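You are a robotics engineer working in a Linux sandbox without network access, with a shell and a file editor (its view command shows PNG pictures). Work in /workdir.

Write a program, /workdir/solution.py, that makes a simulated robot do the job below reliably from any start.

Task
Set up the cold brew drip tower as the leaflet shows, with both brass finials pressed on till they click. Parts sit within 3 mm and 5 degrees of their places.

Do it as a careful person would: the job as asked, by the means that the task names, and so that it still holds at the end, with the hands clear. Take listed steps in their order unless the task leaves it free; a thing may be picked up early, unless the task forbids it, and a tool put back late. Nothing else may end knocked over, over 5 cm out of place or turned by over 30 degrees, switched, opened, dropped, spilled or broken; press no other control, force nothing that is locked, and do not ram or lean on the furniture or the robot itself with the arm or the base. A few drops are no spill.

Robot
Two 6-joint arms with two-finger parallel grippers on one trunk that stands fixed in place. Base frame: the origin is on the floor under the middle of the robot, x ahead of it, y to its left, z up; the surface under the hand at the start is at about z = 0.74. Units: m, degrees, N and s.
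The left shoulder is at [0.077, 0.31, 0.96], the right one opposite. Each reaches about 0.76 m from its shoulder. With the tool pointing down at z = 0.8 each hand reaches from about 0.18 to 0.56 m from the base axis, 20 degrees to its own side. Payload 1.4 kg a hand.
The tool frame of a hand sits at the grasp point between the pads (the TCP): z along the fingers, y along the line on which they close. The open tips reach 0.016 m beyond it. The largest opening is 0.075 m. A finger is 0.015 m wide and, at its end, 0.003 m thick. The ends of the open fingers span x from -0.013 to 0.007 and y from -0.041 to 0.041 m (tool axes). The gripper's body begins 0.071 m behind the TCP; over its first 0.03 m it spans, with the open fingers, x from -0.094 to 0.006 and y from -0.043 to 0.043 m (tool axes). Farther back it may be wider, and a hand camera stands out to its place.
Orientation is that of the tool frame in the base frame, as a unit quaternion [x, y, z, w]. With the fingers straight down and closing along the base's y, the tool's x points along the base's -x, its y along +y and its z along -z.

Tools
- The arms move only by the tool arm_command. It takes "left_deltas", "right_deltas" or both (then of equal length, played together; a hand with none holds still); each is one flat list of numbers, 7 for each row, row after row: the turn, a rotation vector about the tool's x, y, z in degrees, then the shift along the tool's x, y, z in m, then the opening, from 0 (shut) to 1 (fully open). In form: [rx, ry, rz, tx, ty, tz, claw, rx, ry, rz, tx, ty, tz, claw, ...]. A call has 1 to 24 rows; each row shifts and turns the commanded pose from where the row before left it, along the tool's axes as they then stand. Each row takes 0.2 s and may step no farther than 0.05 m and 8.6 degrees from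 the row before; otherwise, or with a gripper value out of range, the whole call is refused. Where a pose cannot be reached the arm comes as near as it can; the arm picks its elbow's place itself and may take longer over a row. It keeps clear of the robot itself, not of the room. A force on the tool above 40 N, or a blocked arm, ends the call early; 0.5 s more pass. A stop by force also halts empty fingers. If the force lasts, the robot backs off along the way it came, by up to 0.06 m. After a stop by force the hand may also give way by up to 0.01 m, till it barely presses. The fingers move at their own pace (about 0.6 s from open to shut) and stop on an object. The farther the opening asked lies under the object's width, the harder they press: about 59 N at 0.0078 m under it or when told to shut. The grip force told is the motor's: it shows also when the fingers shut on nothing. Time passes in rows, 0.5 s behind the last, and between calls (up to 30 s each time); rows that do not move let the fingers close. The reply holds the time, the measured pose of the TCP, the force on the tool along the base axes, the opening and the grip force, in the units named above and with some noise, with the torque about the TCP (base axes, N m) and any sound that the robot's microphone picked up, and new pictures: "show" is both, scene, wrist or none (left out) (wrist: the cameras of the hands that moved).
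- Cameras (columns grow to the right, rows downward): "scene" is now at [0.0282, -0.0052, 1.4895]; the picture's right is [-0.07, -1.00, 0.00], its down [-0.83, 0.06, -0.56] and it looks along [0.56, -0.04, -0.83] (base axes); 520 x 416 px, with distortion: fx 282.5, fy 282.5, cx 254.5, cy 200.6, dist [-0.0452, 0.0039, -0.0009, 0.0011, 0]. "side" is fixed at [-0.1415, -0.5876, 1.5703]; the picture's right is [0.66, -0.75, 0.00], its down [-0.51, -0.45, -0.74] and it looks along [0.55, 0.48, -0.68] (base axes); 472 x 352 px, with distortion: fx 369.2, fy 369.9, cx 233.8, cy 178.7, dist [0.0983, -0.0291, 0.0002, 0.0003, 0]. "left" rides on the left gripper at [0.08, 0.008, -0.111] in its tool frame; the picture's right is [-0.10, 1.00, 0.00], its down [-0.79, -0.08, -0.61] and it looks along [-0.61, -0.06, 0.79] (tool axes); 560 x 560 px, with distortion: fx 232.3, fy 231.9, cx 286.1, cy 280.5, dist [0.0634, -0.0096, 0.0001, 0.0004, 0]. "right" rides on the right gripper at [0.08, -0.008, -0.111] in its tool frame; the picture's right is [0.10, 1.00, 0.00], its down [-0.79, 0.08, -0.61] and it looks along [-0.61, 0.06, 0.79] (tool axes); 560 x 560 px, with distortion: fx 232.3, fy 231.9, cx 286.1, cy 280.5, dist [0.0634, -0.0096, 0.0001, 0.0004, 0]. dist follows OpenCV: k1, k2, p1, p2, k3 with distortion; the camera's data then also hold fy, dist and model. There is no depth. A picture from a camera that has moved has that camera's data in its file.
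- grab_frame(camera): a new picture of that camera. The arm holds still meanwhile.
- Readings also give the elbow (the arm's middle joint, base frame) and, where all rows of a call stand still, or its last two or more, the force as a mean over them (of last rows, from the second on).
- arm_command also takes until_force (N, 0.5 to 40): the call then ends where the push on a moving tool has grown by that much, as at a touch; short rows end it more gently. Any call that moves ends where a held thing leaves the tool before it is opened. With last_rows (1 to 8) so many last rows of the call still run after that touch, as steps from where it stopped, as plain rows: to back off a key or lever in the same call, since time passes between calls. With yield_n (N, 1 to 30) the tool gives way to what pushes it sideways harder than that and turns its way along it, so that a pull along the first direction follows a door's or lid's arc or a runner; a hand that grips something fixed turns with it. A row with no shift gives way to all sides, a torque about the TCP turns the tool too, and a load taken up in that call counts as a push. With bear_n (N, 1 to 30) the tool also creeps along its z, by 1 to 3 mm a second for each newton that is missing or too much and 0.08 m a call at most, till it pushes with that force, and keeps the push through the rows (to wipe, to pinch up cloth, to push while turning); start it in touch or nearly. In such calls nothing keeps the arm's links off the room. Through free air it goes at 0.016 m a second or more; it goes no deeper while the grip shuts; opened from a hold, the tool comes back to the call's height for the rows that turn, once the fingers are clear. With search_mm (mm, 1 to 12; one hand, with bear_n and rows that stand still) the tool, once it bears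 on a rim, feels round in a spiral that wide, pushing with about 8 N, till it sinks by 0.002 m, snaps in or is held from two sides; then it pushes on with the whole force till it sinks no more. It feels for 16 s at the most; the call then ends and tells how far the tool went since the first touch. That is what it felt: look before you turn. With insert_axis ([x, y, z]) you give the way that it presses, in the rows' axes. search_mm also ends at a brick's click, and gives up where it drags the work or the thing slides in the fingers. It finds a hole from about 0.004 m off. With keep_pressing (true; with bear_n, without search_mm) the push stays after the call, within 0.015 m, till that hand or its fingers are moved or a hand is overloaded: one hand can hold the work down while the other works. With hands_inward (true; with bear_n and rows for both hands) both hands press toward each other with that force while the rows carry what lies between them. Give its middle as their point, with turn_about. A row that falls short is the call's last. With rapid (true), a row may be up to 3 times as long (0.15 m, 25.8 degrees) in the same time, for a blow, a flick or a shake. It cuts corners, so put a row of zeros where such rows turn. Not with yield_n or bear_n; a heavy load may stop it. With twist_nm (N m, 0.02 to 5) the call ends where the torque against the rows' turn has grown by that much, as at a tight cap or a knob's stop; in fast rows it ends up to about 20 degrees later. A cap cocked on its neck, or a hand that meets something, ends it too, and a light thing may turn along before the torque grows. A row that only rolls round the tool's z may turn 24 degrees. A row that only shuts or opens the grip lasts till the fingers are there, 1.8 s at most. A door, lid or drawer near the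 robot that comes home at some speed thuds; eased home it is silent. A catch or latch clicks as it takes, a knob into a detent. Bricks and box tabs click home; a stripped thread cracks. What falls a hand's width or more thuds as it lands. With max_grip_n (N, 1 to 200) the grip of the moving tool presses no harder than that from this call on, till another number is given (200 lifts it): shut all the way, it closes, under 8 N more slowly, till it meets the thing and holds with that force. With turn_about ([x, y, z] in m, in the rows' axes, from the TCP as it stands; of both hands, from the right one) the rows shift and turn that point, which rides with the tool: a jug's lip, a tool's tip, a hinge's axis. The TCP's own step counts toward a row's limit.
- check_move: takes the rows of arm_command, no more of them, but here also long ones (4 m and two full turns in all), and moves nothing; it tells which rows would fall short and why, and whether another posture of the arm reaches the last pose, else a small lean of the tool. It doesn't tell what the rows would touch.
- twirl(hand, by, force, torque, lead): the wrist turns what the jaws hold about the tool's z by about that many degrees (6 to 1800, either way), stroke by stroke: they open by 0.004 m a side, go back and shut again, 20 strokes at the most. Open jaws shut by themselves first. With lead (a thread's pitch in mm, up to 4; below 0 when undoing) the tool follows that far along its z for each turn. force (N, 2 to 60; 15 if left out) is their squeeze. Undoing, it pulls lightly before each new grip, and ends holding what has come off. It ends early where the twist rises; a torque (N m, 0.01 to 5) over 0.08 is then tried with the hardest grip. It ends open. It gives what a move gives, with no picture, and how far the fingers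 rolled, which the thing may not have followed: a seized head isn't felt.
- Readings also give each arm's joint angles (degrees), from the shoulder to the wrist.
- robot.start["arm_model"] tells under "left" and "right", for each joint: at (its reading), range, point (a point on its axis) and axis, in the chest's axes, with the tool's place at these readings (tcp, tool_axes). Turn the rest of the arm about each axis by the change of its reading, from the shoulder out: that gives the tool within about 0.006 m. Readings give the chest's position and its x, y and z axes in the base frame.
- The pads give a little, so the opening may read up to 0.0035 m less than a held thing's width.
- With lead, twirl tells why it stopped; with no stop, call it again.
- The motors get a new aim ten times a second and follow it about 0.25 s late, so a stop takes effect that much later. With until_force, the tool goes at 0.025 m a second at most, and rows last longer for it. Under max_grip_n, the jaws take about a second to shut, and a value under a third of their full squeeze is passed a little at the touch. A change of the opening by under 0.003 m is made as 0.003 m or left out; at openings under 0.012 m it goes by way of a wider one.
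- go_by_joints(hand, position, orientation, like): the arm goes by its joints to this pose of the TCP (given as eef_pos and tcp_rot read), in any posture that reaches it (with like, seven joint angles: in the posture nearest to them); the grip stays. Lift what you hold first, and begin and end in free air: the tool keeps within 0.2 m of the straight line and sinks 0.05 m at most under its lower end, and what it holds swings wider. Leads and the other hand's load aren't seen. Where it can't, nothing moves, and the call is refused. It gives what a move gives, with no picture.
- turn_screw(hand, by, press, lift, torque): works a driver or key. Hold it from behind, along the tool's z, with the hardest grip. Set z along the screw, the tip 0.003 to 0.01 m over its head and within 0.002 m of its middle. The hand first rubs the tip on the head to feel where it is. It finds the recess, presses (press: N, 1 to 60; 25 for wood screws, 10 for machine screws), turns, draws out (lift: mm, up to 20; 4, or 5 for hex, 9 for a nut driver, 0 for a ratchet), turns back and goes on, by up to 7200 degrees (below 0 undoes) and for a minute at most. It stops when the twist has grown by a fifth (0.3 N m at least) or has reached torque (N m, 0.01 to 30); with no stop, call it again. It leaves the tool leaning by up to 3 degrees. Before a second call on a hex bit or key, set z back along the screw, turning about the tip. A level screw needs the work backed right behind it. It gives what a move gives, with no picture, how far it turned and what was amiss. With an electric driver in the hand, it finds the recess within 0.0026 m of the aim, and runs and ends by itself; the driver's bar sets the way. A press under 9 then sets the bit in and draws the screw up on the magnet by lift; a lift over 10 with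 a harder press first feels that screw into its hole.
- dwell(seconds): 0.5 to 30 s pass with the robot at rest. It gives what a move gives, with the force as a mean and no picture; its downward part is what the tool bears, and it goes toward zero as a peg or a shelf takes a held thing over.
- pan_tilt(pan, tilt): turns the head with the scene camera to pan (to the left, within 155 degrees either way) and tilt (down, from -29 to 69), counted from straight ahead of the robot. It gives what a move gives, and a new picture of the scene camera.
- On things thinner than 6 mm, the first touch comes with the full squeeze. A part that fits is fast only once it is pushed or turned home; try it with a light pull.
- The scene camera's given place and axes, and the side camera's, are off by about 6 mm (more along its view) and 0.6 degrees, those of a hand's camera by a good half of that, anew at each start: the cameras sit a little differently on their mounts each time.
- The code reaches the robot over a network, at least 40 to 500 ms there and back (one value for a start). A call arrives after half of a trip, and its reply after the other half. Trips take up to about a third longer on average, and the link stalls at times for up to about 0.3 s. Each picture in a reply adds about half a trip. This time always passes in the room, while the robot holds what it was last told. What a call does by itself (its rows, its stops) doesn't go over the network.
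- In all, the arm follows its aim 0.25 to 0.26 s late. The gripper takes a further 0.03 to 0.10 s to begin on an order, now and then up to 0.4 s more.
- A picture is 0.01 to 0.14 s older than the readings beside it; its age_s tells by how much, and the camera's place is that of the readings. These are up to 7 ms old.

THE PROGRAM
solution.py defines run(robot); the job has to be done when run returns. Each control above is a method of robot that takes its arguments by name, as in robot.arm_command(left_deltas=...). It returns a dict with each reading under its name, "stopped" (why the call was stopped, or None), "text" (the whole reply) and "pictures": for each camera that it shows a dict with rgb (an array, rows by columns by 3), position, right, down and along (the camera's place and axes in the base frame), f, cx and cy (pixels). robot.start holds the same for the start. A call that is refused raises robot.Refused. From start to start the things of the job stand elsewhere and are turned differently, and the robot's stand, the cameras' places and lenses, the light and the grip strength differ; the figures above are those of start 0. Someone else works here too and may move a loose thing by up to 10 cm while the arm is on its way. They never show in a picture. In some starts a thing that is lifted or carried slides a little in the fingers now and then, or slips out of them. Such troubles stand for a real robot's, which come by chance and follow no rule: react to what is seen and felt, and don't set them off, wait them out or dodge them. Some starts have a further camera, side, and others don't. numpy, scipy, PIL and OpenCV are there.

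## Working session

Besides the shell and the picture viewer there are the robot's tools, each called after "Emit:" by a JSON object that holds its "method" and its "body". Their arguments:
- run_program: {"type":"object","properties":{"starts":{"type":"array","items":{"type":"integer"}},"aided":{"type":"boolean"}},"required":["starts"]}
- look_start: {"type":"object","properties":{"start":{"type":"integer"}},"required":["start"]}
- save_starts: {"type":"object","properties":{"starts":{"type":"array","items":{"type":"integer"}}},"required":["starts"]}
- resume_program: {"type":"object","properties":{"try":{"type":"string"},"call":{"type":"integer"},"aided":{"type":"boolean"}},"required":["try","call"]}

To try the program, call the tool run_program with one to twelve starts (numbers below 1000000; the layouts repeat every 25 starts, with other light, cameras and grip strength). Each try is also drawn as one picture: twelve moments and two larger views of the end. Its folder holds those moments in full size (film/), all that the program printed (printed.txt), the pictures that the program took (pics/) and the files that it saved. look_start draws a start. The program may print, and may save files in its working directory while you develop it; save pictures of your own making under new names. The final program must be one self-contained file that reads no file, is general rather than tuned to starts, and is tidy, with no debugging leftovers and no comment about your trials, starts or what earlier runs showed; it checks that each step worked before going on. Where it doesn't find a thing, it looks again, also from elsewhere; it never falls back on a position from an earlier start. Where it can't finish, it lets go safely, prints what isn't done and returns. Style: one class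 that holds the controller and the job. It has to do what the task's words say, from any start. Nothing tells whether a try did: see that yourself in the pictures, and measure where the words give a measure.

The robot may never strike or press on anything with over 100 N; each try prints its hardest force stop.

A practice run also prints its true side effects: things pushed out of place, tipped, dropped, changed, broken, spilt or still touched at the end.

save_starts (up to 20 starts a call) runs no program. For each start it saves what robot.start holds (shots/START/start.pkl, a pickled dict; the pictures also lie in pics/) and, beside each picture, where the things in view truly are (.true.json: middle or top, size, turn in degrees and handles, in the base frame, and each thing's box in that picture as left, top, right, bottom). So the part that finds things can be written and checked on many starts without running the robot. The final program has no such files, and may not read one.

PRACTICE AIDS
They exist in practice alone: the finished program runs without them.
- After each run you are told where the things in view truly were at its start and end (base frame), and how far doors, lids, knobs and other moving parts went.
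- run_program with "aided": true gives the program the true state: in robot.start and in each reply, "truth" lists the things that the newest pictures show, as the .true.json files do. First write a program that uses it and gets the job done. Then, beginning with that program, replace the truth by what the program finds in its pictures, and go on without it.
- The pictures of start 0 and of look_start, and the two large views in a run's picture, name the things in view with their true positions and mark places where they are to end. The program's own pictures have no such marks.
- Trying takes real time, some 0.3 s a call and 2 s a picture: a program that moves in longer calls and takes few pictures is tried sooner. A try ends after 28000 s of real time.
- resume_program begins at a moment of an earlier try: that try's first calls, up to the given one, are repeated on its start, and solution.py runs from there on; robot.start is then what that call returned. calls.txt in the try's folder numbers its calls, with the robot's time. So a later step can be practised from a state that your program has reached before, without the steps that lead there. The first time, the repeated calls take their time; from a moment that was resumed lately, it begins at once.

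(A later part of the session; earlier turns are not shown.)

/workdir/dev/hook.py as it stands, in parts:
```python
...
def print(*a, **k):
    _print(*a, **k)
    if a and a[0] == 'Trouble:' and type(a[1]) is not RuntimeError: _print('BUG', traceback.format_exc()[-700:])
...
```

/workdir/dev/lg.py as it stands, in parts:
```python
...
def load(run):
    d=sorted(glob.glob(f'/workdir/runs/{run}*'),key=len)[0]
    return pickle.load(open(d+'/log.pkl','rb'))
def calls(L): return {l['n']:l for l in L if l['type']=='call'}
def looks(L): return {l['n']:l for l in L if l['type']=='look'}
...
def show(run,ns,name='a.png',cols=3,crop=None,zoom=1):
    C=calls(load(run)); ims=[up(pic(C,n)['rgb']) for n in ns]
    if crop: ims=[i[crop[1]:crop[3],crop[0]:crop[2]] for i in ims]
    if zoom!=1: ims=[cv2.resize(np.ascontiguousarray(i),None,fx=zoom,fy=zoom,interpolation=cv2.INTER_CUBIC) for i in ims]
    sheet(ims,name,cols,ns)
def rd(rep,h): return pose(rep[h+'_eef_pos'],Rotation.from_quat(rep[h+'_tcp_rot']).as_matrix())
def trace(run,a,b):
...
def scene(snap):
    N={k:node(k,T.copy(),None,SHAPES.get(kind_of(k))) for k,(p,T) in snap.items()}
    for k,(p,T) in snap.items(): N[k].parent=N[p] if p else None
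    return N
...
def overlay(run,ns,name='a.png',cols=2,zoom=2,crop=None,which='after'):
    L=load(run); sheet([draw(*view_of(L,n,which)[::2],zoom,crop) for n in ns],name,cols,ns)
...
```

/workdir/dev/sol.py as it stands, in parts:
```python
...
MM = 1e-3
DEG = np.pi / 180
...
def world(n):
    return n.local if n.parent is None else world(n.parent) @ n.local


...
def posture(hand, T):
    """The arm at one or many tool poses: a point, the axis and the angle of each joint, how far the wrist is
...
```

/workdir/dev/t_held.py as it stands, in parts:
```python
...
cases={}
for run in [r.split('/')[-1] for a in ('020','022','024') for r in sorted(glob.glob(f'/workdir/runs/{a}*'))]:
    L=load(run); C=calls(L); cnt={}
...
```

```bash
cd /workdir; cat > /tmp/a.py <<'E'
import sys; sys.path.insert(0,'/workdir/dev')
from lg import *
trace('025_start89',284,317)
C=calls(load('025_start89'))
for n in (287,289,291,293,295,297,299,301,303,305):
    r=C[n]['rep']; T=rd(r,'left'); p=posture('left',T); print(n,'model angles',p.angles/DEG,'room %.1f'%(p.room/DEG),'read',r['left_joint angles'], T[:3,3]/MM)
print(C[291]['rep']['text'])
show('025_start89',[288,292,296,298,304,306],'a.png')
E
python3 /tmp/a.py | cut -c1-260; grep -v '^\s*$' runs/025_start88/printed.txt | tail -42 | cut -c1-200
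```

```text
284 l {} cmd [ 0.1  0.  25. ] got [-1.1 -0.3 22.9] rot [0.1 0.2 0.1] F [0.0, 1.3, -3.2] j [-0.2, 17.3, 0.0, 140.1, -9.2, 87.6, -5.9]
286 l {} cmd [ -28.5 -183.9  240.9] got [ -28.  -184.1  240.7] rot [-0.4  0.2  0.2] F [-3.3, 4.6, -4.2] j [36.5, 4.2, 0.0, 92.7, 57.1, 109.6, 28.7]
287 l {} cmd [132.  -82.4  -6.4] got [133.6 -80.   -3.3] rot [ 0.1 -0.2  0. ] F [-1.2, 2.0, 0.3] j [34.7, 47.9, 0.0, 29.5, 75.5, 108.9, 27.1]
289 l {} cmd [-1.  -1.9 -6.9] got [ 0.3 -3.2 -9.2] rot [-0.5 -1.4  0. ] F [-4.4, 4.3, -4.0] j [34.7, 50.2, 0.0, 27.1, 76.8, 108.0, 27.3]
291 l {} cmd [-0.6  0.7  2.6] got [-2.   3.9  6.2] rot [-0.   0.2 -0.2] F [2.8, -3.2, -0.5] j [34.2, 54.1, 0.0, 17.6, 83.1, 107.0, 27.2]
293 l {} cmd [ 0.6  0.4 -6.9] got [ 1.   0.7 -5.5] rot [ 0.2 -0.2 -0.2] F [4.3, -2.8, -0.4] j [33.9, 51.8, 0.0, 23.4, 79.8, 106.7, 27.3]
295 l {} cmd [ 1.1 -3.2  3.2] got [1.1 1.  4.1] rot [ 0.  -0.1 -0.2] F [-3.0, 2.2, -0.3] j [33.8, 54.1, 0.0, 17.7, 82.8, 106.6, 27.1]
297 l {'until_force': 15} cmd [  0.8  -2.7 -13.5] got [14.4 -4.9  7.4] rot [ 0.7 -5.2 -1.7] F [-5.8, 3.2, -4.3] j [33.9, 49.3, 0.0, 27.2, 73.5, 108.4, 27.2]
299 l {} cmd [-5.9  0.5 -7.2] got [-10.3   1.3  -9.5] rot [-0.2  0.8  0.5] F [-3.8, 3.3, -3.4] j [34.0, 52.9, 0.0, 21.1, 79.7, 107.2, 27.0]
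301 l {} cmd [-7.9  1.3 -7.8] got [-1.9  1.4  0.9] rot [ 0.9 -2.1 -0.7] F [-4.0, 2.8, -1.8] j [33.9, 53.5, 0.0, 19.6, 81.1, 106.9, 27.0]
303 l {} cmd [-1.6 -1.  -2. ] got [1.8 0.8 4.5] rot [ 0.7 -1.2 -0.5] F [-3.1, 1.2, -0.4] j [33.7, 54.8, 0.0, 15.9, 82.6, 106.7, 26.8]
305 l {} cmd [-2.4 -0.2  1.8] got [-7.4  2.4 -7.9] rot [-0.6  2.   0.5] F [6.1, -4.0, 2.3] j [33.8, 51.0, 0.0, 24.9, 79.7, 106.4, 27.3]
307 l {} cmd [-0.  0. -0.] got [ 1.1 -0.5  2.6] rot [ 0.3 -0.6 -0.1] F [2.9, -1.9, 0.3] j [33.8, 50.4, 0.0, 25.6, 78.8, 106.4, 27.2]
308 l {} cmd [-0.  0. -0.] got [ 0.   0.  -0.1] rot [ 0. -0. -0.] F [1.6, -0.7, 0.1] j [33.8, 50.4, 0.0, 25.6, 78.8, 106.4, 27.2]
309 l {} cmd [-0.  0. -0.] got [ 0.4 -0.4  0.1] rot [-0.  -0.  -0.1] F [0.3, -1.1, -0.2] j [33.8, 50.3, 0.0, 25.8, 78.6, 106.4, 27.2]
310 l {} cmd [-0.  0. -0.] got [0. 0. 0.] rot [ 0. -0. -0.] F [1.0, 0.0, -0.3] j [33.8, 50.3, 0.0, 25.8, 78.6, 106.4, 27.2]
311 l {} cmd [-0.  0. -0.] got [ 0.5 -0.5  1.2] rot [ 0.1 -0.3 -0. ] F [2.1, -1.6, -0.1] j [33.8, 50.7, 0.0, 24.7, 79.0, 106.4, 27.2]
312 l {} cmd [-0.  0. -0.] got [-0.1  0.1 -0.1] rot [ 0. -0. -0.] F [3.0, -2.9, 1.9] j [33.8, 50.7, 0.0, 24.8, 79.0, 106.4, 27.2]
313 l {'until_force': 15} cmd [ -1.3  -0.4 -56.1] got [21.2 -5.1 -1.1] rot [ 0.4 -6.9 -1.3] F [-6.3, 5.0, -5.0] j [33.9, 45.2, 0.0, 37.7, 65.4, 109.2, 26.5]
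314 l {'max_grip_n': 6} cmd [0. 0. 0.] got [-1.1  0.  -0.9] rot [ 0.2  0.4 -0.1] F [1.1, -0.1, 0.2] j [33.8, 45.2, 0.0, 37.7, 65.7, 108.7, 26.5]
315 l {} cmd [0. 0. 0.] got [ 0.3 -0.7  0.7] rot [ 0.1 -0.   0.1] F [-2.8, 2.9, -2.0] j [33.9, 45.4, 0.0, 37.2, 65.9, 108.8, 26.5]
316 l {} cmd [0. 0. 0.] got [0.  0.1 0.1] rot [0. 0. 0.] F [-1.7, 0.5, 0.0] j [33.9, 45.4, 0.0, 37.2, 65.9, 108.8, 26.5]
317 l {} cmd [-0.  0.  0.] got [0. 0. 0.] rot [ 0.  0. -0.] F [-0.7, 0.4, 0.1] j [33.9, 45.4, 0.0, 37.2, 65.9, 108.8, 26.5]
287 model angles [-34.7  48.   29.5  75.5  71.2 -27. ] room 2.4 read [34.7, 47.9, 0.0, 29.5, 75.5, 108.9, 27.1] [ 503.5   35.1 1019.4]
289 model angles [-34.7  49.8  27.9  76.3  72.  -27.3] room 2.0 read [34.7, 50.2, 0.0, 27.1, 76.8, 108.0, 27.3] [ 503.8   31.9 1010.2]
291 model angles [-34.1  54.   17.7  83.   73.1 -27.2] room 0.1 read [34.2, 54.1, 0.0, 17.6, 83.1, 107.0, 27.2] [ 501.8   35.8 1016.4]
293 model angles [-33.9  51.2  24.7  79.1  73.4 -27.3] room 1.2 read [33.9, 51.8, 0.0, 23.4, 79.8, 106.7, 27.3] [ 502.8   36.5 1010.9]
295 model angles [-33.7  54.5  17.1  83.2  73.4 -27.1] room 0.1 read [33.8, 54.1, 0.0, 17.7, 82.8, 106.6, 27.1] [ 503.9   37.5 1015. ]
297 model angles [-33.9  49.2  27.3  73.4  71.6 -27.2] room 1.8 read [33.9, 49.3, 0.0, 27.2, 73.5, 108.4, 27.2] [ 518.3   32.6 1022.4]
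299 model angles [-34.   52.4  22.2  79.1  72.8 -27. ] room 0.7 read [34.0, 52.9, 0.0, 21.1, 79.7, 107.2, 27.0] [ 508.    33.9 1012.9]
301 model angles [-33.9  52.5  21.6  80.   73.1 -26.9] room 0.6 read [33.9, 53.5, 0.0, 19.6, 81.1, 106.9, 27.0] [ 506.1   35.3 1013.8]
303 model angles [-33.7  53.5  18.6  81.2  73.3 -26.8] room 0.2 read [33.7, 54.8, 0.0, 15.9, 82.6, 106.7, 26.8] [ 507.9   36.1 1018.3]
305 model angles [-33.8  50.5  25.8  79.1  73.6 -27.2] room 1.4 read [33.8, 51.0, 0.0, 24.9, 79.7, 106.4, 27.3] [ 500.5   38.5 1010.4]
clock: 421.5
left_eef_pos: [0.5018, 0.0358, 1.0164]
left_tcp_rot: [0.026, 0.965, 0.013, 0.259]
left_force: [2.8, -3.2, -0.5]
left_wrist_torque: [0.12, 0.03, 0.02]
left_opening: 0.0662
left_grip_force: 58.6
left_joint angles: [34.2, 54.1, 0.0, 17.6, 83.1, 107.0, 27.2]
left_elbow: [0.2528, 0.1691, 1.1149]
left hand out of reach, approached as far as the arm can: row 2 (row 2: the arm can't take that pose from this posture; short by 0.004 m and 0.0 degrees)
right_eef_pos: [0.2735, -0.4203, 1.0224]
right_tcp_rot: [0.123, 0.982, -0.025, 0.144]
right_force: [-0.2, 0.3, 0.6]
right_wrist_torque: [-0.01, 0.0, -0.02]
right_opening: 0.0358
right_grip_force: 0.1
right_joint angles: [-29.2, -11.0, 0.0, 104.2, 70.3, 86.4, -14.4]
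right_elbow: [0.034, -0.285, 1.2192]
left joints allow a turn about the tool's z of: [0.0, -90.0]
chest position: [-0.0002, -0.0002, 0.96]
chest axes: [[1.0, 0.0, 0.0], [0.0, 1.0, 0.0], [0.0, 0.0, 1.0]]
head pan, tilt: [0.0, 55.0]
  #227 t356.8 left {'max_grip_n': 200} F [-0.1, 0.4, 2.3] open 22.5 grip 54.4 stop None []
 #229 look l scene 0.88 dhand -0.1 0.1 -0.8 short pillar 2 m 0.91/112 slid -0.3 0.0 0.1 0.1 0.5 -0.1 cpu 0.1
 #232 look l scene 0.73 dhand -0.7 -4.7 -1.1 short pillar 2 m 0.92/112 slid -0.1 -0.0 -0.0 -0.2 0.1 0.2 at -0.7 -77.8 196.7 tilt 0.0 -0.9 | true mid 1 -81 foot 197 tilt 1 cpu 0.5
 #234 look l scene 0.75 dhand -0.1 -1.6 0.7 short pillar 2 m 0.89/112 slid 0.0 -0.0 0.0 0.0 -0.1 -0.0 at -0.3 -76.7 164.7 tilt -0.2 0.2 | true mid 1 -78 foot 164 tilt 1 cpu 0.1
 #236 look l scene 0.77 dhand 0.2 -0.8 0.4 short pillar 2 m 0.90/112 slid -0.0 0.0 -0.0 -0.0 -0.0 0.0 at 0.3 -76.3 165.2 tilt -0.1 0.1 | true mid 2 -77 foot 164 tilt 1 cpu 0.1
 #238 look l scene 0.77 dhand -0.0 -0.6 -0.5 short pillar 2 m 0.88/112 slid 0.0 -0.0 0.0 0.0 -0.0 -0.0 at -0.4 -76.1 162.3 tilt 0.0 0.0 | true mid 1 -76 foot 162 tilt 0 cpu 0.1
 #240 look l scene 0.76 dhand -0.2 0.0 0.8 short pillar 2 m 0.89/112 slid -0.0 0.0 0.0 -0.0 -0.1 0.0 at 0.7 -75.7 166.3 tilt -0.2 0.2 | true mid 3 -75 foot 165 tilt 1 cpu 0.1
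  #241 t385.4 left {'until_force': 15} F [-0.9, 1.2, 1.4] open 22.5 grip 55.0 stop None []
 #242 look l scene 0.79 dhand 0.1 -0.4 -0.4 short pillar 2 m 0.86/112 slid -0.1 -0.0 -0.0 0.0 -0.1 -0.0 at 0.3 -76.9 156.8 tilt -0.3 0.2 | true mid 2 -76 foot 156 tilt 0 cpu 0.1
  #243 t386.9 left {'until_force': 15} F [2.9, -1.7, 0.8] open 22.5 grip 55.6 stop None []
 #244 look l scene 0.80 dhand -0.0 -0.2 -0.6 short pillar 2 m 0.83/112 slid -0.0 -0.0 -0.0 0.0 -0.1 -0.0 at -0.6 -75.9 149.6 tilt -0.0 0.0 | true mid 1 -75 foot 149 tilt 0 cpu 0.1
  #245 t388.2 left {'until_force': 15} F [3.2, -2.9, 0.7] open 22.5 grip 55.4 stop None []
 #246 look l scene 0.80 dhand 0.1 -0.1 -0.1 short pillar 2 m 0.88/112 slid 0.1 0.0 0.0 -0.0 0.3 0.0 at -0.9 -75.5 147.3 tilt 0.2 -0.2 | true mid 1 -75 foot 147 tilt 0 cpu 0.1
  #247 t389.7 left {'max_grip_n': 6} F [0.8, -0.5, -1.3] open 23.2 grip 8.8 stop None []
  #248 t390.8 left {} F [-3.5, 2.5, -0.7] open 27.4 grip 0.0 stop None []
  #249 t392.5 left {} F [-0.4, 0.1, -0.7] open 46.2 grip 0.1 stop None []
 #251 look l scene 0.81 dhand 0.2 -0.6 -1.3 short pillar 2 m 0.90/164 at -0.2 -75.4 146.9 tilt -0.0 -0.0 | true mid 1 -75 foot 147 tilt 0 cpu 0.1
REVIEW #251 lost []
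PLAN #253 t398.2 short pillar 3 left pitch 45 at 0 0 58 az -7->-25 to seat cost 0.0 cpu 0.2
 #255 look l scene 0.66 dhand -5.6 6.0 4.2 short pillar 3 m 0.77/158 cpu 0.7
 #257 look l scene 0.65 dhand 2.0 -1.5 -0.7 short pillar 3 m 0.92/160 cpu 0.1
Trouble: the plate is not where it should be
REVIEW #258 lost ['plate 5']
 #262 look l scene 0.71 dhand -3.2 -2.4 1.4 short pillar 3 m 0.92/108 cpu 1.2
 #265 look r scene 0.63 dhand 1.6 -2.9 0.1 short pillar 3 m 0.53/29 cpu 1.2
  search 10 candidates worth 0.72 mean 0.76 cpu 2 531 11 876
FOUND #265 plate 5 at 531 12 881 tilt 1 top toward 158 worth 0.72 seated False | true ([0.529, 0.016, 0.882], 0, -85.0) rel -1 1 -1
Trouble: no hand can bring the plate to its place
  #266 t434.1 right {} F [3.0, 0.5, 1.9] open 36.1 grip 0.0 stop None []
REVIEW #266 lost []
Trouble: no hand can bring the plate to its place
REVIEW #268 lost []
Trouble: no hand can bring the plate to its place
REVIEW #269 lost []
Trouble: no hand can bring the plate to its place
REVIEW #270 lost []
Trouble: no hand can bring the plate to its place
REVIEW #271 lost []
Trouble: no hand can bring the plate to its place
Not done: plate, short pillar, plate, finial, finial, water chamber, lid
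END
cpu 71 calls 272
```

View /workdir/v/a.png

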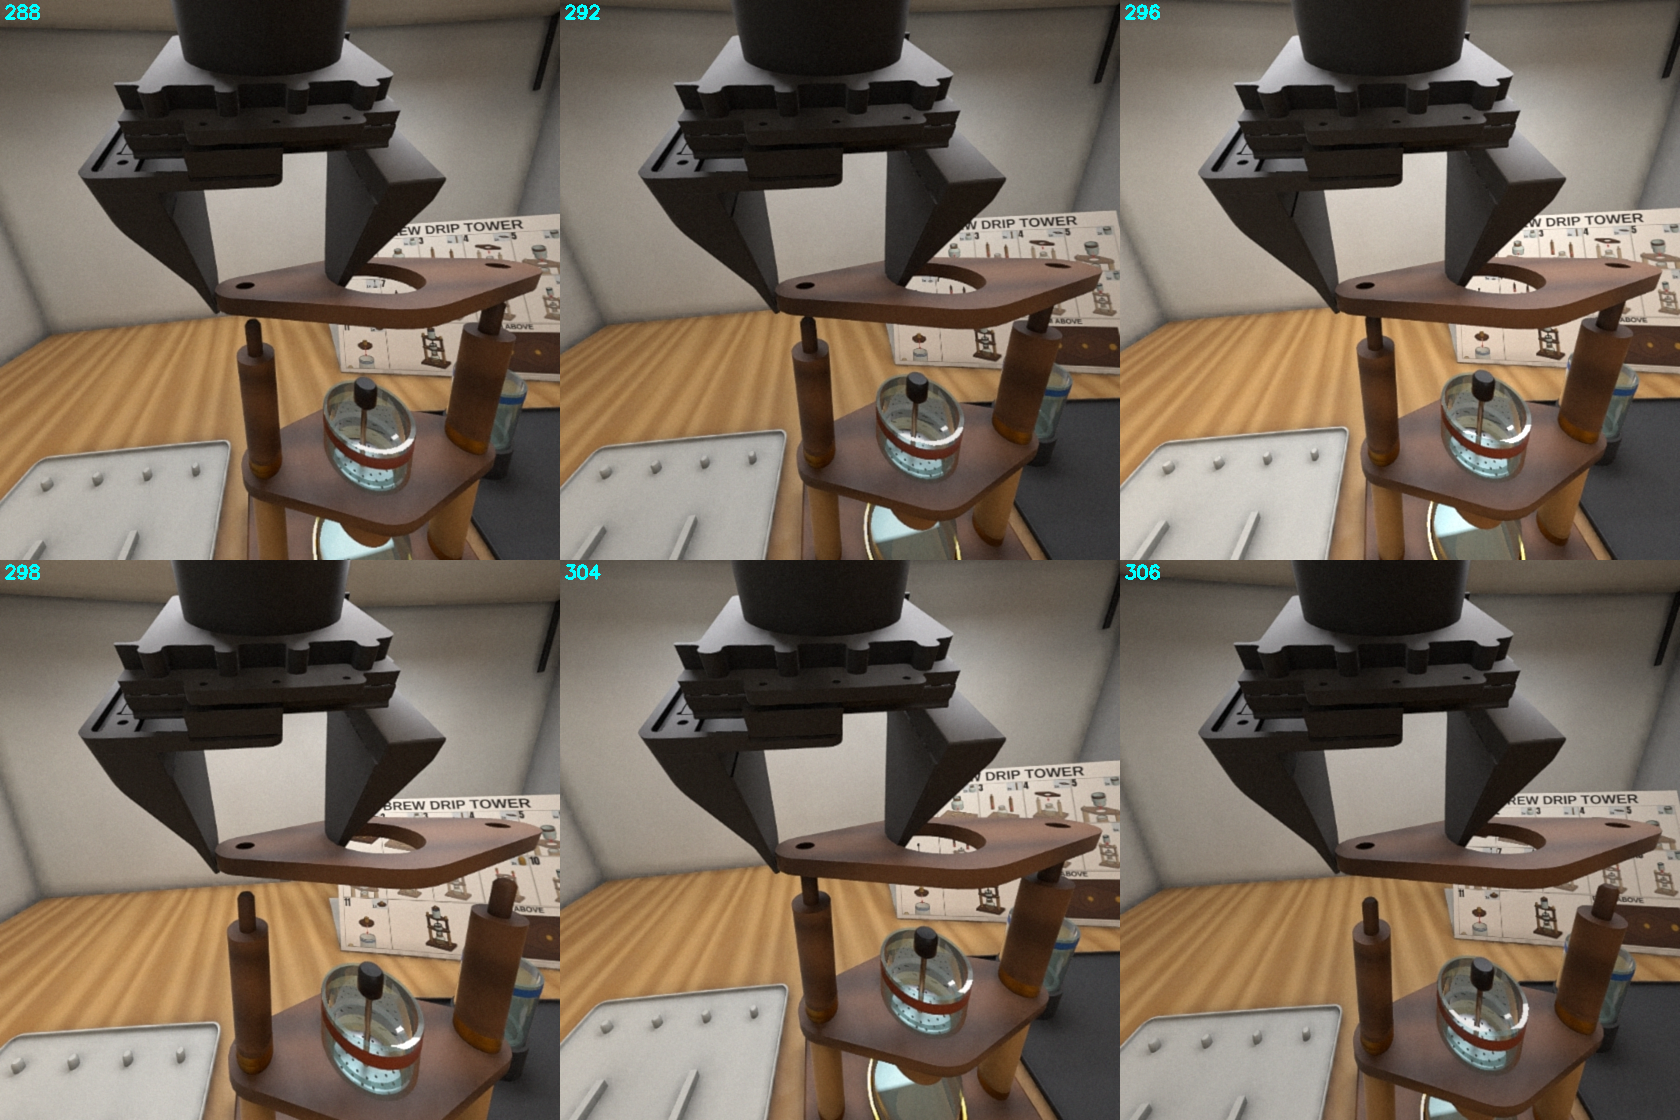

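```bash
cd /workdir; cat dev/t_plan.py; cat dev/t_rand.py | head -50; cat dev/st.py; ls shots | tr '\n' ' '
```

```text
import sys; sys.path.insert(0,'/workdir/dev')
from sol import *
import pickle,json,time
KINDS = {'drip tower base':'base','tower glass tray':'glass tray','tower frame tray':'frame tray'}
def make(i,seed=None):
    st=pickle.load(open(f'/workdir/shots/{i}/start.pkl','rb'))
    keep=DripTower.find_mount; DripTower.find_mount=lambda *a:0
    J=DripTower(SimpleNamespace(start=st)); DripTower.find_mount=keep
    if seed is not None:
        rng=np.random.default_rng(seed)
        for h in HANDS:
            w=rng.normal(size=error_terms(h,np.eye(4)@pose([.4,0,.9],tool_axes(0,.3))).shape[1]); w[:6]=rng.uniform(-1,1,6)*1.2; w[6:]*=0.3
            J.arms[h].lessons=[]
            for p in (0.2,0.8):
                for y in (0,0.25):
                    T=pose([0.45,y*side_of(h),0.9],tool_axes(0,p)); J.learn(h,T,error_terms(h,T)@w,spread(1,1,.2,.2)**2)
    for t in json.load(open(f'/workdir/shots/{i}/pics/000_scene.true.json'))['things']:
        if t['name'] in KINDS:
            n=KINDS[t['name']]; J.things[n]=node(n,pose(t['centre'][:2]+[TABLE],turn(UP*(t['yaw']+90)*DEG)),None,SHAPES[n],kind=n,home=None)
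    for k,(kind,tray,place) in enumerate(KIT):
        p=node(f'{kind} {k}',place,J.things[tray],SHAPES[kind],kind=kind,home=None,step=None); J.things[p.name]=p; J.parts.append(p); p.reviewed=world(p)
    return J
if __name__=='__main__':
  for a in sys.argv[1:]:
    i,_,seed=a.partition(':'); J=make(int(i),int(seed) if seed else None); s=''; t0=time.time()
    for step in STEPS:
        try: p=J.plan(step); part=p.part; s+='!'*(p.goal.place.step is None); s+=f' {step.kind[:2]}{p.hand[0].upper()}{p.grip.pitch/DEG:.0f}:{p.cost:.0f}'
        except RuntimeError as e: s+=f' [{step.kind} NONE]'; part=[q for q in J.parts if q.kind==step.kind and q.step is None][0]
        J.settle(part,J.seat(step))
    print(a,s,'%.0fs'%(time.time()-t0),flush=True)
import sys; sys.path.insert(0,'/workdir/dev')
from t_plan import *
mode=sys.argv[1]; a,b=map(int,sys.argv[2:4])
def case(seed):
    rng=np.random.default_rng(seed); i=int(rng.integers(25)); k=int(rng.choice([1,2,6,7])) if mode=='pillar' else int(rng.choice([5,9,10,11,11,12,0,4])) if mode=='fall' else int(rng.integers(13)); J=make(i,seed)
    for step in STEPS[:k]:
        c=[q for q in J.parts if q.kind==step.kind and q.step is None]; J.settle(c[rng.integers(len(c))],J.seat(step))
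    step=STEPS[k]; c=[q for q in J.parts if q.kind==step.kind and q.step is None]; part=c[rng.integers(len(c))]
    for other in c:
        if other is not part: other.kind='x'+other.kind
    T0=world(part); base=world(J.things['base'])[:3,3]
    for _ in range(300):
        if mode in ('pillar','fall'):
            ang=rng.uniform(0,2*np.pi); spot=T0[:3,3]+rng.uniform(0.3,1.1)*2*part.shape.radius*spun(ang)[:3,0]; spot[2]=TABLE+0.06
            st=[s for s in stances(part.kind) if abs(s[2,2])<0.5] or [np.eye(4)]; best=None; hd=ang+rng.normal()*0.3+np.pi*(rng.uniform()<0.15)
            for tl in range(-20,21,4):
                P=resting(part.kind,pose(R=turn([0,tl*DEG,0]))@st[0],spot,hd); P=shifted(P,(TABLE+0.08-apply(P,part.shape.centre)[2])*UP)
                drops=np.arange(0,-0.075,-0.0005)[:,None]*UP; g=J.gaps(apply(P,part.shape.skin)+drops[:,None],part).min(1); j=(g<0.0002).argmax(); P=shifted(P,drops[j])
                if best is None or apply(P,part.shape.centre)[2]<best[0]: best=apply(P,part.shape.centre)[2],P
            T=best[1]
            if best[0]<TABLE+(0.04 if mode=='pillar' else apply(st[0],part.shape.centre)[2]+0.012): break
            continue
        ang=rng.uniform(0,2*np.pi); spot=T0[:3,3]+rng.uniform(0.02,0.1)*spun(ang)[:3,0]
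        if mode=='lie': spot=spot+rng.uniform(0,0.5)*(base-T0[:3,3])
        st=[s for s in stances(part.kind) if abs(s[2,2])<0.35] if mode=='lie' or part.kind=='water chamber' else [np.eye(4)]
        if not st: st=[np.eye(4)]
        spot[2]=TABLE+0.03
        T=resting(part.kind,st[0],spot,rng.uniform(-np.pi,np.pi) if mode=='lie' or part.kind!='plate' else heading_of(T0)+rng.normal()*0.2)
        drops=np.arange(0,-0.031,-0.0005)[:,None]*UP
        g=J.gaps(apply(T,part.shape.skin)+drops[:,None],part).min(1); j=(g<0.0002).argmax()
        T=shifted(T,drops[j]); low=apply(T,part.shape.skin)[:,2].min()-TABLE
        if g[0]>0.003 and (low<0.005 or part.kind=='plate' and low<0.017) and spot[0]>base[0]-0.2: break
    part.parent=None; part.local=T
    for other in c:
        if other is not part: other.kind=other.kind[1:]; other.step=STEPS[0].__class__(z=0)
    return J,step,part,i
if __name__=='__main__':
  bad=0
  for seed in range(a,b):
    J,step,part,i=case(seed); T=world(part); t0=time.time()
    s=f'{seed} L{i} {part.name} {np.round(T[:3,3]*1000)} tilt {tilt_of(T)/DEG:.0f} to {np.arctan2(T[1,2],T[0,2])/DEG:.0f}:'; ok=False
    for n in range(4):
        for q in J.parts: q.reviewed=world(q)
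        try: p=J.plan(step)
        except RuntimeError as e: s+=' NONE'; break
        q=p.part; place,spin=p.goal.place,p.goal.spin
        s+=f' {"" if q is part else q.name+" "}{p.hand[0].upper()}{p.grip.pitch/DEG:.0f}:{p.cost:.0f}>{"seat" if place.step else "rest%.0f"%place.cost}'
        out=waiting(q.kind,world(place)@spin@p.grip.pose); J.settle(q,place)
        back=J.route(p.hand,out,parking(p.hand),HANDLING[q.kind].gap)[1]
        if back<-0.002: s+=f' [back {back/MM:.0f}]'
import sys; sys.path.insert(0,'/workdir/dev')
from lg import *
import time
def state(run,n):
    J=DripTower.__new__(DripTower); J.__dict__.update(pickle.load(open(f'/workdir/runs/{run}/state{n}.pkl','rb')))
    for t in list(J.things.values())+J.parts: t.shape=SHAPES[t.kind]
    for t in J.parts: t.step=t.step and STEPS[STEPS.index(t.step)]
    J.state=[c for k,c in calls(load(run)).items() if k<=n and 'left_opening' in c['rep']][-1]['rep']
    return J
0 1 10 11 12 13 14 15 16 17 18 19 2 20 21 22 23 24 3 4 5 6 7 8 9 
```

```bash
cd /workdir; cat > dev/t_room.py <<'E'
import sys; sys.path.insert(0,'/workdir/dev')
from lg import *
# least stretch room (mm) and J4 room seen in the readings while seating, per step
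for run in [r.split('/')[-1] for a in sys.argv[1:] for r in sorted(glob.glob(f'/workdir/runs/{a}*'))]:
    try: L=load(run)
    except FileNotFoundError: continue
    C=calls(L); out={}
    for n,l in looks(L).items():
        p=l['part']; h=l['hand']
        if p is None or p not in l['after']: continue
        j=C[n]['rep'][h+'_joint angles']; key=(p,h[0],'held' if l['after'][p][0]==h else 'free')
        N=scene(l['after']); d=np.linalg.norm((world(N[h])[:3,3]-scene(l['before'])[h].local[:3,3]))/MM
        o=out.setdefault(key,[999,0,0,0]); o[0]=min(o[0],j[3]); o[1]=max(o[1],abs(j[4])); o[2]+=1
    print(run,' '.join(f'{k[0].replace(" ","")}{k[1]}{k[2][0]}:el{v[0]:.0f}/j4 {v[1]:.0f}/n{v[2]}' for k,v in out.items() if v[0]<45 or v[1]>82))
E
python3 dev/t_room.py 020 024 025 | cut -c1-250
```

```text
Traceback (most recent call last):
  File "/workdir/dev/t_room.py", line 11, in <module>
    j=C[n]['rep'][h+'_joint angles']; key=(p,h[0],'held' if l['after'][p][0]==h else 'free')
      ~~~~~~~~~~~^^^^^^^^^^^^^^^^^^^
KeyError: 'right_joint angles'
```

```bash
cd /workdir; sed -i "s/j=C\[n\]\['rep'\]\[h+'_joint angles'\]/j=[0,0,0]+list(posture(h,l['reading']).angles[2:4]\/DEG)/" dev/t_room.py; python3 dev/t_room.py 020 024 025 | cut -c1-250
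```

```text
020_start30 
020_start31 lid10rh:el35/j4 54/n5
020_start32 
020_start34 plate4lf:el37/j4 72/n4 plate4lh:el34/j4 75/n10
020_start35 
020_start36 
020_start37 
020_start39 plate4lf:el42/j4 67/n4 plate4lh:el41/j4 68/n7
020_start43 
020_start44 plate4lf:el44/j4 67/n4
020_start49 longpillar0lh:el40/j4 35/n8
020_start66 
024_start75 lid10rh:el40/j4 73/n8
024_start76 longpillar0lh:el45/j4 33/n7 shortpillar2lh:el42/j4 39/n8 plate4rf:el35/j4 76/n4 lid10rh:el41/j4 72/n8
024_start77 plate4lh:el35/j4 74/n8 waterchamber9rh:el33/j4 55/n13 lid10rh:el38/j4 53/n6
024_start78 plate4lf:el19/j4 84/n4 plate4lh:el27/j4 79/n8 lid10rh:el43/j4 71/n8
024_start79 filter8rh:el42/j4 50/n15 waterchamber9rh:el44/j4 45/n7 lid10rh:el38/j4 50/n8
024_start80 plate4lh:el41/j4 80/n8 lid10rh:el40/j4 70/n5
024_start81 filter8rh:el39/j4 55/n14 waterchamber9rh:el41/j4 49/n7 lid10rh:el34/j4 55/n6
024_start83 filter8rh:el43/j4 54/n14 lid10rh:el39/j4 53/n5
024_start84 plate4lf:el34/j4 74/n4 plate4lh:el35/j4 75/n8
024_start85 plate4lh:el42/j4 80/n7 lid10rh:el37/j4 74/n5
024_start86 finial11rf:el49/j4 88/n4
024_start87 plate4lh:el43/j4 69/n9 lid10rh:el33/j4 68/n9
025_start88 shortpillar2lh:el38/j4 47/n9 shortpillar3rf:el38/j4 74/n1
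025_start89 plate4lh:el17/j4 83/n11
025_start90 longpillar0lh:el43/j4 22/n12 plate5rf:el35/j4 56/n4 shortpillar2lh:el42/j4 27/n9
025_start91 
025_start92 plate5lh:el44/j4 59/n8 plate4lf:el28/j4 69/n4 plate4lh:el30/j4 69/n8 finial12rf:el81/j4 85/n11 lid10rh:el45/j4 67/n5
025_start93 longpillar0lh:el42/j4 30/n11 plate5lf:el42/j4 57/n4 plate5lh:el42/j4 58/n9 lid10rh:el43/j4 74/n6
025_start94 plate4lh:el42/j4 69/n10 lid10rh:el37/j4 66/n7
025_start95 plate4lf:el35/j4 77/n4 plate4lh:el35/j4 78/n8 lid10rh:el42/j4 73/n6
025_start96 plate4lh:el33/j4 73/n9 lid10rh:el36/j4 67/n6
025_start97 plate4lh:el41/j4 74/n9 lid10rh:el41/j4 67/n5
025_start98 plate4lh:el41/j4 80/n10
025_start99 longpillar0lh:el41/j4 37/n7 plate5lh:el43/j4 66/n8
```

```bash
cd /workdir; (python3 dev/t_plan.py 0 1 2 3 4 5 6 7 8 9 10 11 12 > /tmp/p1.txt &  python3 dev/t_plan.py 13 14 15 16 17 18 19 20 21 22 23 24 > /tmp/p2.txt; wait); cat /tmp/p1.txt /tmp/p2.txt
```

```text
0  caR40:0 loL45:1 loL50:0 plL28:6 grR40:0 fiR40:2 shL45:0 shL45:0 plL28:6 fiR40:7 fiR35:8 waR50:0 liR40:0 16s
1  caR40:0 loL45:1 loL50:0 plL30:8 grR40:0 fiR40:2 shL50:1 shL45:0 plR22:17 fiR45:6 fiR45:6 waR50:0 liR40:0 16s
2  caR40:0 loL45:1 loL50:0 plL28:5 grR40:0 fiR45:2 shL45:0 shL45:0 plL32:6 fiL45:11 fiR45:6 waR55:0 liR55:7 15s
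3  caR40:0 loL45:1 loL50:0 plL28:7 grR40:0 fiR40:2 shL50:0 shL45:0 plL35:11 fiR45:6 fiR40:6 waR50:0 liR40:0 15s
4  caR40:0 loL45:1 loL50:0 plL28:5 grR40:0 fiR45:2 shL45:0 shL45:0 plL28:5 fiL45:11 fiR45:6 waR55:1 liR55:9 16s
5  caR40:0 loL45:1 loL50:0 plL28:6 grR40:0 fiR40:2 shL45:0 shL45:0 plL28:6 fiR40:7 fiR40:7 waR50:0 liR45:1 14s
6  caR40:0 loL45:1 loL50:0 plL28:5 grR40:0 fiR45:2 shL45:0 shL45:0 plL28:5 fiL45:11 fiR45:6 waR55:0 liR55:7 16s
7  caR40:0 loL45:1 loL50:0 plL28:6 grR40:0 fiR40:2 shL45:0 shL45:0 plL35:6 fiR45:6 fiR45:6 waR50:0 liR50:1 15s
8  caR40:0 loL50:1 loL50:0 plL30:5 grR40:0 fiR40:2 shL45:0 shL45:0 plL28:5 fiL45:11 fiR45:6 waR55:0 liR50:6 16s
9  caR40:0 loL45:1 loL50:0 plL28:8 grR40:0 fiR40:2 shL50:0 shL45:0 plL38:15 fiR45:6 fiR45:6 waR50:0 liR40:0 17s
10  caR40:0 loL45:1 loL50:0 plL28:7 grR40:0 fiR40:2 shL45:0 shL45:0 plL28:7 fiR35:7 fiR35:8 waR50:0 liR40:0 15s
11  caR40:0 loL45:1 loL50:0 plL28:8 grR40:0 fiR40:2 shL45:0 shL45:0 plR18:17 fiR30:10 fiR25:11 waR50:0 liR40:0 14s
12  caR40:0 loL45:1 loL50:0 plL28:6 grR40:0 fiR40:2 shL45:0 shL45:0 plL35:6 fiR45:6 fiR45:6 waR50:0 liR45:1 11s
13  caR40:0 loL45:1 loL50:0 plL28:6 grR40:0 fiR45:2 shL45:0 shL45:0 plL35:7 fiR50:11 fiR45:6 waR55:0 liR55:7 18s
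14  caR40:0 loL45:1 loL50:0 plL28:6 grR45:1 fiR40:2 shL45:0 shL45:0 plL35:7 fiR45:6 fiR45:6 waR50:0 liR50:1 15s
15  caR40:0 loL55:2 loL50:0 plR35:12 grR40:0 fiR40:2 shL60:4 shL45:0 plR25:13 fiR45:6 fiR45:6 waR50:0 liR40:0 17s
16  caR40:0 loL45:0 loL50:0 plL25:9 grR40:0 fiR40:2 shL50:0 shL45:0 plR15:17 fiR40:8 fiR35:11 waR50:0 liR40:0 13s
17  caR40:0 loL45:1 loL50:0 plL30:6 grR40:0 fiR40:2 shL50:0 shL45:0 plR25:16 fiR45:6 fiR45:6 waR50:0 liR45:1 15s
18  caR40:0 loL50:1 loL50:0 plL35:8 grR40:0 fiR40:2 shL55:1 shL45:0 plR25:15 fiR45:6 fiR40:7 waR50:0 liR40:0 16s
19  caR40:0 loL45:1 loL50:0 plL28:5 grR40:0 fiR40:2 shL45:0 shL45:0 plL32:5 fiR45:6 fiR45:6 waR50:0 liR45:1 13s
20  caR40:0 loL45:1 loL50:0 plL25:8 grR40:0 fiR40:2 shL50:0 shL45:0 plL35:12 fiR40:6 fiR35:7 waR50:0 liR40:0 16s
21  caR40:0 loL45:1 loL50:0 plL28:6 grR40:0 fiR40:2 shL45:0 shL45:0 plL35:7 fiR45:6 fiR45:6 waR50:0 liR45:1 15s
22  caR40:0 loL45:1 loL50:0 plL28:6 grR40:0 fiR40:2 shL45:0 shL45:0 plL30:6 fiR45:6 fiR45:6 waR50:0 liR45:1 15s
23  caR40:0 loL45:1 loL50:0 plL28:7 grR40:0 fiR40:2 shL45:0 shL45:0 plL28:7 fiR40:7 fiR40:7 waR50:0 liR40:0 15s
24  caR40:0 loL45:1 loL50:0 plL30:8 grR40:0 fiR40:2 shL55:1 shL45:0 plR25:15 fiR45:6 fiR45:6 waR50:0 liR40:0 16s
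```

```bash
cd /workdir; grep -H 'PLAN.*plate' runs/01*/printed.txt runs/02*/printed.txt | awk '{for(i=1;i<=NF;i++) if($i=="pitch") print $(i+1), $1}' | sort -n | awk '$1>=36' | cut -c1-80; for r in 015_start41 015_start40 016_start41; do echo == $r; grep -v '^\s*$' runs/$r/printed.txt | awk '/^PLAN/{p=($0~/plate/)} p' | cut -c1-190 | head -42; done
```

```text
38 runs/019_start40/printed.txt:PLAN
38 runs/019_start40/printed.txt:PLAN
38 runs/019_start40/printed.txt:PLAN
38 runs/019_start40/printed.txt:PLAN
38 runs/019_start40/printed.txt:PLAN
38 runs/020_start34/printed.txt:PLAN
38 runs/020_start39/printed.txt:PLAN
38 runs/024_start84/printed.txt:PLAN
38 runs/025_start92/printed.txt:PLAN
45 runs/012_start1/printed.txt:PLAN
== 015_start41
PLAN #87 t136.1 plate 5 left pitch 30 h 6 end 1 az 0->3 cost 7.3 cpu 0.7
 #89 look l scene 0.80 dhand 1.2 -0.8 -0.5 plate 5 m 0.78/437 cpu 0.5
 #91 look l scene 0.81 dhand 0.3 -1.9 -0.3 plate 5 m 0.78/426 cpu 0.5
  #93 t147.4 left {'max_grip_n': 200} F [-2.5, 0.7, 0.7] open 66.5 grip 57.6 stop None []
 #95 look l scene 0.82 dhand -0.5 -0.9 -0.6 plate 5 m 0.82/388 slid -1.3 1.1 0.7 -0.2 -0.0 -0.4 cpu 0.1
 #98 look l scene 0.80 dhand -1.3 -0.6 -0.4 plate 5 m 0.82/385 slid -0.0 0.0 0.1 0.0 0.0 0.0 at -0.6 3.2 171.6 tilt -0.6 -0.3 yaw 0.2 | true mid -1 4 foot 171 tilt 0 cpu 0.6
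 #100 look l scene 0.80 dhand -0.3 -0.4 0.5 plate 5 m 0.83/385 slid 0.0 -0.0 0.0 -0.0 0.0 -0.0 at -0.1 -0.2 164.8 tilt -0.1 0.1 yaw -0.2 | true mid 0 1 foot 164 tilt 0 cpu 0.1
  #101 t160.5 left {'until_force': 15} F [-0.1, 0.4, 0.4] open 66.1 grip 56.6 stop None []
 #102 look l scene 0.80 dhand 0.3 0.4 0.4 plate 5 m 0.85/386 slid -0.0 -0.0 -0.0 -0.0 -0.0 0.0 at 0.6 -1.8 156.6 tilt -0.1 0.2 yaw -0.1 | true mid 1 -1 foot 156 tilt 0 cpu 0.1
  #103 t161.6 left {'until_force': 15} F [1.6, -1.5, 0.5] open 66.1 grip 56.7 stop None []
 #104 look l scene 0.79 dhand -0.0 -0.0 -0.7 plate 5 m 0.82/386 slid 0.0 -0.0 0.0 0.0 0.1 -0.0 at -0.3 -0.9 150.6 tilt 0.1 0.0 yaw -0.2 | true mid 0 0 foot 150 tilt 0 cpu 0.1
  #105 t162.8 left {'until_force': 15} F [1.8, -2.4, 0.0] open 66.1 grip 56.6 stop None []
 #106 look l scene 0.79 dhand -0.2 -0.3 0.3 plate 5 m 0.80/372 slid 0.0 0.1 -0.0 0.0 0.1 0.0 at -0.5 -0.7 145.6 tilt 0.1 0.1 yaw -0.2 | true mid 0 0 foot 145 tilt 0 cpu 0.1
  #107 t164.0 left {'until_force': 15} F [-3.3, 4.6, -2.1] open 66.1 grip 56.7 stop None []
 #108 look l scene 0.80 dhand -0.0 0.5 0.2 plate 5 m 0.81/357 slid -0.0 -0.0 0.0 -0.0 -0.1 -0.0 at -0.3 -0.6 141.4 tilt 0.1 -0.0 yaw 0.1 | true mid 0 0 foot 141 tilt 1 cpu 0.1
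  #109 t165.1 left {'until_force': 15} F [3.1, -4.1, 0.6] open 66.1 grip 56.2 stop None []
 #110 look l scene 0.80 dhand 0.1 0.1 -0.4 plate 5 m 0.82/357 slid 0.0 0.1 0.0 0.0 -0.1 0.0 at -0.0 -0.5 137.2 tilt -0.3 0.2 yaw 0.0 | true mid 0 0 foot 137 tilt 0 cpu 0.1
  #111 t166.3 left {'max_grip_n': 6} F [-2.3, 3.6, -1.0] open 66.8 grip 9.3 stop None []
  #112 t167.2 left {} F [-1.8, 2.8, 0.0] open 71.1 grip 0.0 stop None []
  #113 t168.4 left {} F [0.9, -0.3, 0.1] open 74.9 grip 0.0 stop None []
 #115 look l scene 0.81 dhand -0.2 -0.2 -0.2 plate 5 m 0.83/400 at 0.1 -0.8 137.0 tilt -0.3 -0.0 yaw 0.0 | true mid 1 -0 foot 137 tilt 0 cpu 0.1
PLAN #241 t328.2 plate 4 left pitch 35 h 6 end 1 az 1->2 cost 11.9 cpu 0.9
  #242 t331.5 left {} F [0.3, 0.4, -1.0] open 74.9 grip 0.0 stop None ["left hand out of reach, approached as far as the arm can: row 8 (row 8: the arm would meet the robot's body; short by 
 #243 look l scene 0.73 dhand -0.2 2.4 -1.5 plate 4 m 0.82/481 cpu 0.7
  #244 t333.0 left {} F [-0.5, 0.0, 2.0] open 74.9 grip 0.1 stop None ["left hand out of reach, approached as far as the arm can: row 1 (row 1: the arm would meet the robot's body; short by 
 #245 look l scene 0.73 dhand 0.4 0.2 -0.1 plate 4 m 0.82/479 cpu 0.2
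  #246 t333.9 left {} F [0.7, -0.3, 0.8] open 74.9 grip 0.1 stop None ["left hand out of reach, approached as far as the arm can: row 1 (row 1: the arm would meet the robot's body; short by 
  #247 t334.7 left {} F [-0.9, 0.0, 1.8] open 74.9 grip 0.1 stop None ["left hand out of reach, approached as far as the arm can: row 1 (row 1: the arm would meet the robot's body; short by 
  #248 t336.1 left {'max_grip_n': 200} F [0.1, -0.1, 1.3] open 0.0 grip 43.0 stop None []
TROUBLE the plate is not in the fingers
cpu 48 calls 250
== 015_start40
== 016_start41
```

```bash
cd /workdir; grep -v '^\s*$' runs/012_start1/printed.txt | awk '/^PLAN/{p=($0~/plate/ && $0~/pitch 45/)} p' | cut -c1-220 | head -42; ls runs/012_start1 runs/025_start89 | head -40
```

```text
PLAN #192 t330.0 plate 4 left pitch 45 h 6 end 1 az -5->9 cost 10.0 cpu 0.4
 #194 look l scene 0.76 dhand -1.4 0.5 -2.5 plate 4 m 0.89/446 cpu 0.6
 #196 look l scene 0.76 dhand -0.2 -0.3 -0.3 plate 4 m 0.91/434 cpu 0.6
  #198 t342.2 left {} F [-3.2, 0.1, 2.6] open 66.9 grip 57.4 stop None []
 #200 look l scene 0.67 dhand 0.2 1.1 -0.8 plate 4 m 0.92/389 slid -3.8 -0.8 1.9 -0.8 -7.8 -0.1 cpu 0.1
TROUBLE no clear way for the left hand
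cpu 39 calls 202
runs/012_start1:
calls.txt
film
film.png
log.pkl
pics
printed.txt
solution.py
state11.pkl
state123.pkl
state147.pkl
state170.pkl
state192.pkl
state35.pkl
state56.pkl
state76.pkl
state98.pkl

runs/025_start89:
calls.txt
film
film.png
log.pkl
pics
printed.txt
solution.py
state10.pkl
state124.pkl
state161.pkl
state213.pkl
state245.pkl
state273.pkl
state307.pkl
state308.pkl
state309.pkl
state310.pkl
state311.pkl
state312.pkl
state36.pkl
state65.pkl
```

```bash
cd /workdir; cat > /tmp/a.py <<'E'
import sys; sys.path.insert(0,'/workdir/dev')
from lg import *
L=load('025_start88'); K=looks(L)
for n in (251,255,257,262,265): print(n,{k:(round(K[n]['match'][k],2),c) for k,c in K[n]['count'].items() if c>=6})
overlay('025_start88',[255,257,262,265],'a.png',cols=2,zoom=1.5 and 2)
E
python3 /tmp/a.py | cut -c1-520
```

```text
251 {'glass tray': (np.float64(0.89), 133), 'long pillar 1': (np.float64(0.77), 43), 'short pillar 2': (np.float64(0.9), 164), 'plate 5': (np.float64(0.88), 117), 'grounds chamber 7': (np.float64(0.77), 202), 'filter 8': (np.float64(0.88), 53), 'water chamber 9': (np.float64(0.67), 108), 'lid 10': (np.float64(0.68), 93)}
255 {'base': (np.float64(0.48), 59), 'frame tray': (np.float64(0.89), 138), 'long pillar 0': (np.float64(0.47), 108), 'short pillar 3': (np.float64(0.77), 158), 'plate 5': (np.float64(0.43), 86), 'grounds chamber 7': (np.float64(0.58), 18)}
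257 {'base': (np.float64(0.32), 98), 'frame tray': (np.float64(0.9), 159), 'long pillar 0': (np.float64(0.45), 149), 'short pillar 3': (np.float64(0.92), 160), 'plate 5': (np.float64(0.15), 40)}
262 {'base': (np.float64(0.59), 178), 'frame tray': (np.float64(0.87), 70), 'glass tray': (np.float64(0.91), 153), 'long pillar 0': (np.float64(0.55), 119), 'long pillar 1': (np.float64(0.48), 69), 'short pillar 2': (np.float64(0.81), 57), 'short pillar 3': (np.float64(0.92), 108), 'carafe 6': (np.float64(0.66), 88), 'grounds chamber 7': (np.float64(0.6), 117), 'filter 8': (np.float64(0.95), 20), 'water chamber 9': (np.float64(0.73), 63), 'lid 10': (np.float64(0.62), 54), 'finial 11': (np.float64(0.77), 23), 'finia
265 {'base': (np.float64(0.63), 179), 'frame tray': (np.float64(0.69), 130), 'glass tray': (np.float64(0.9), 14), 'long pillar 0': (np.float64(0.4), 69), 'long pillar 1': (np.float64(0.61), 100), 'short pillar 2': (np.float64(0.82), 140), 'short pillar 3': (np.float64(0.53), 29), 'plate 4': (np.float64(0.66), 141), 'carafe 6': (np.float64(0.55), 89), 'grounds chamber 7': (np.float64(0.5), 116), 'filter 8': (np.float64(0.84), 19), 'water chamber 9': (np.float64(0.59), 16)}
```

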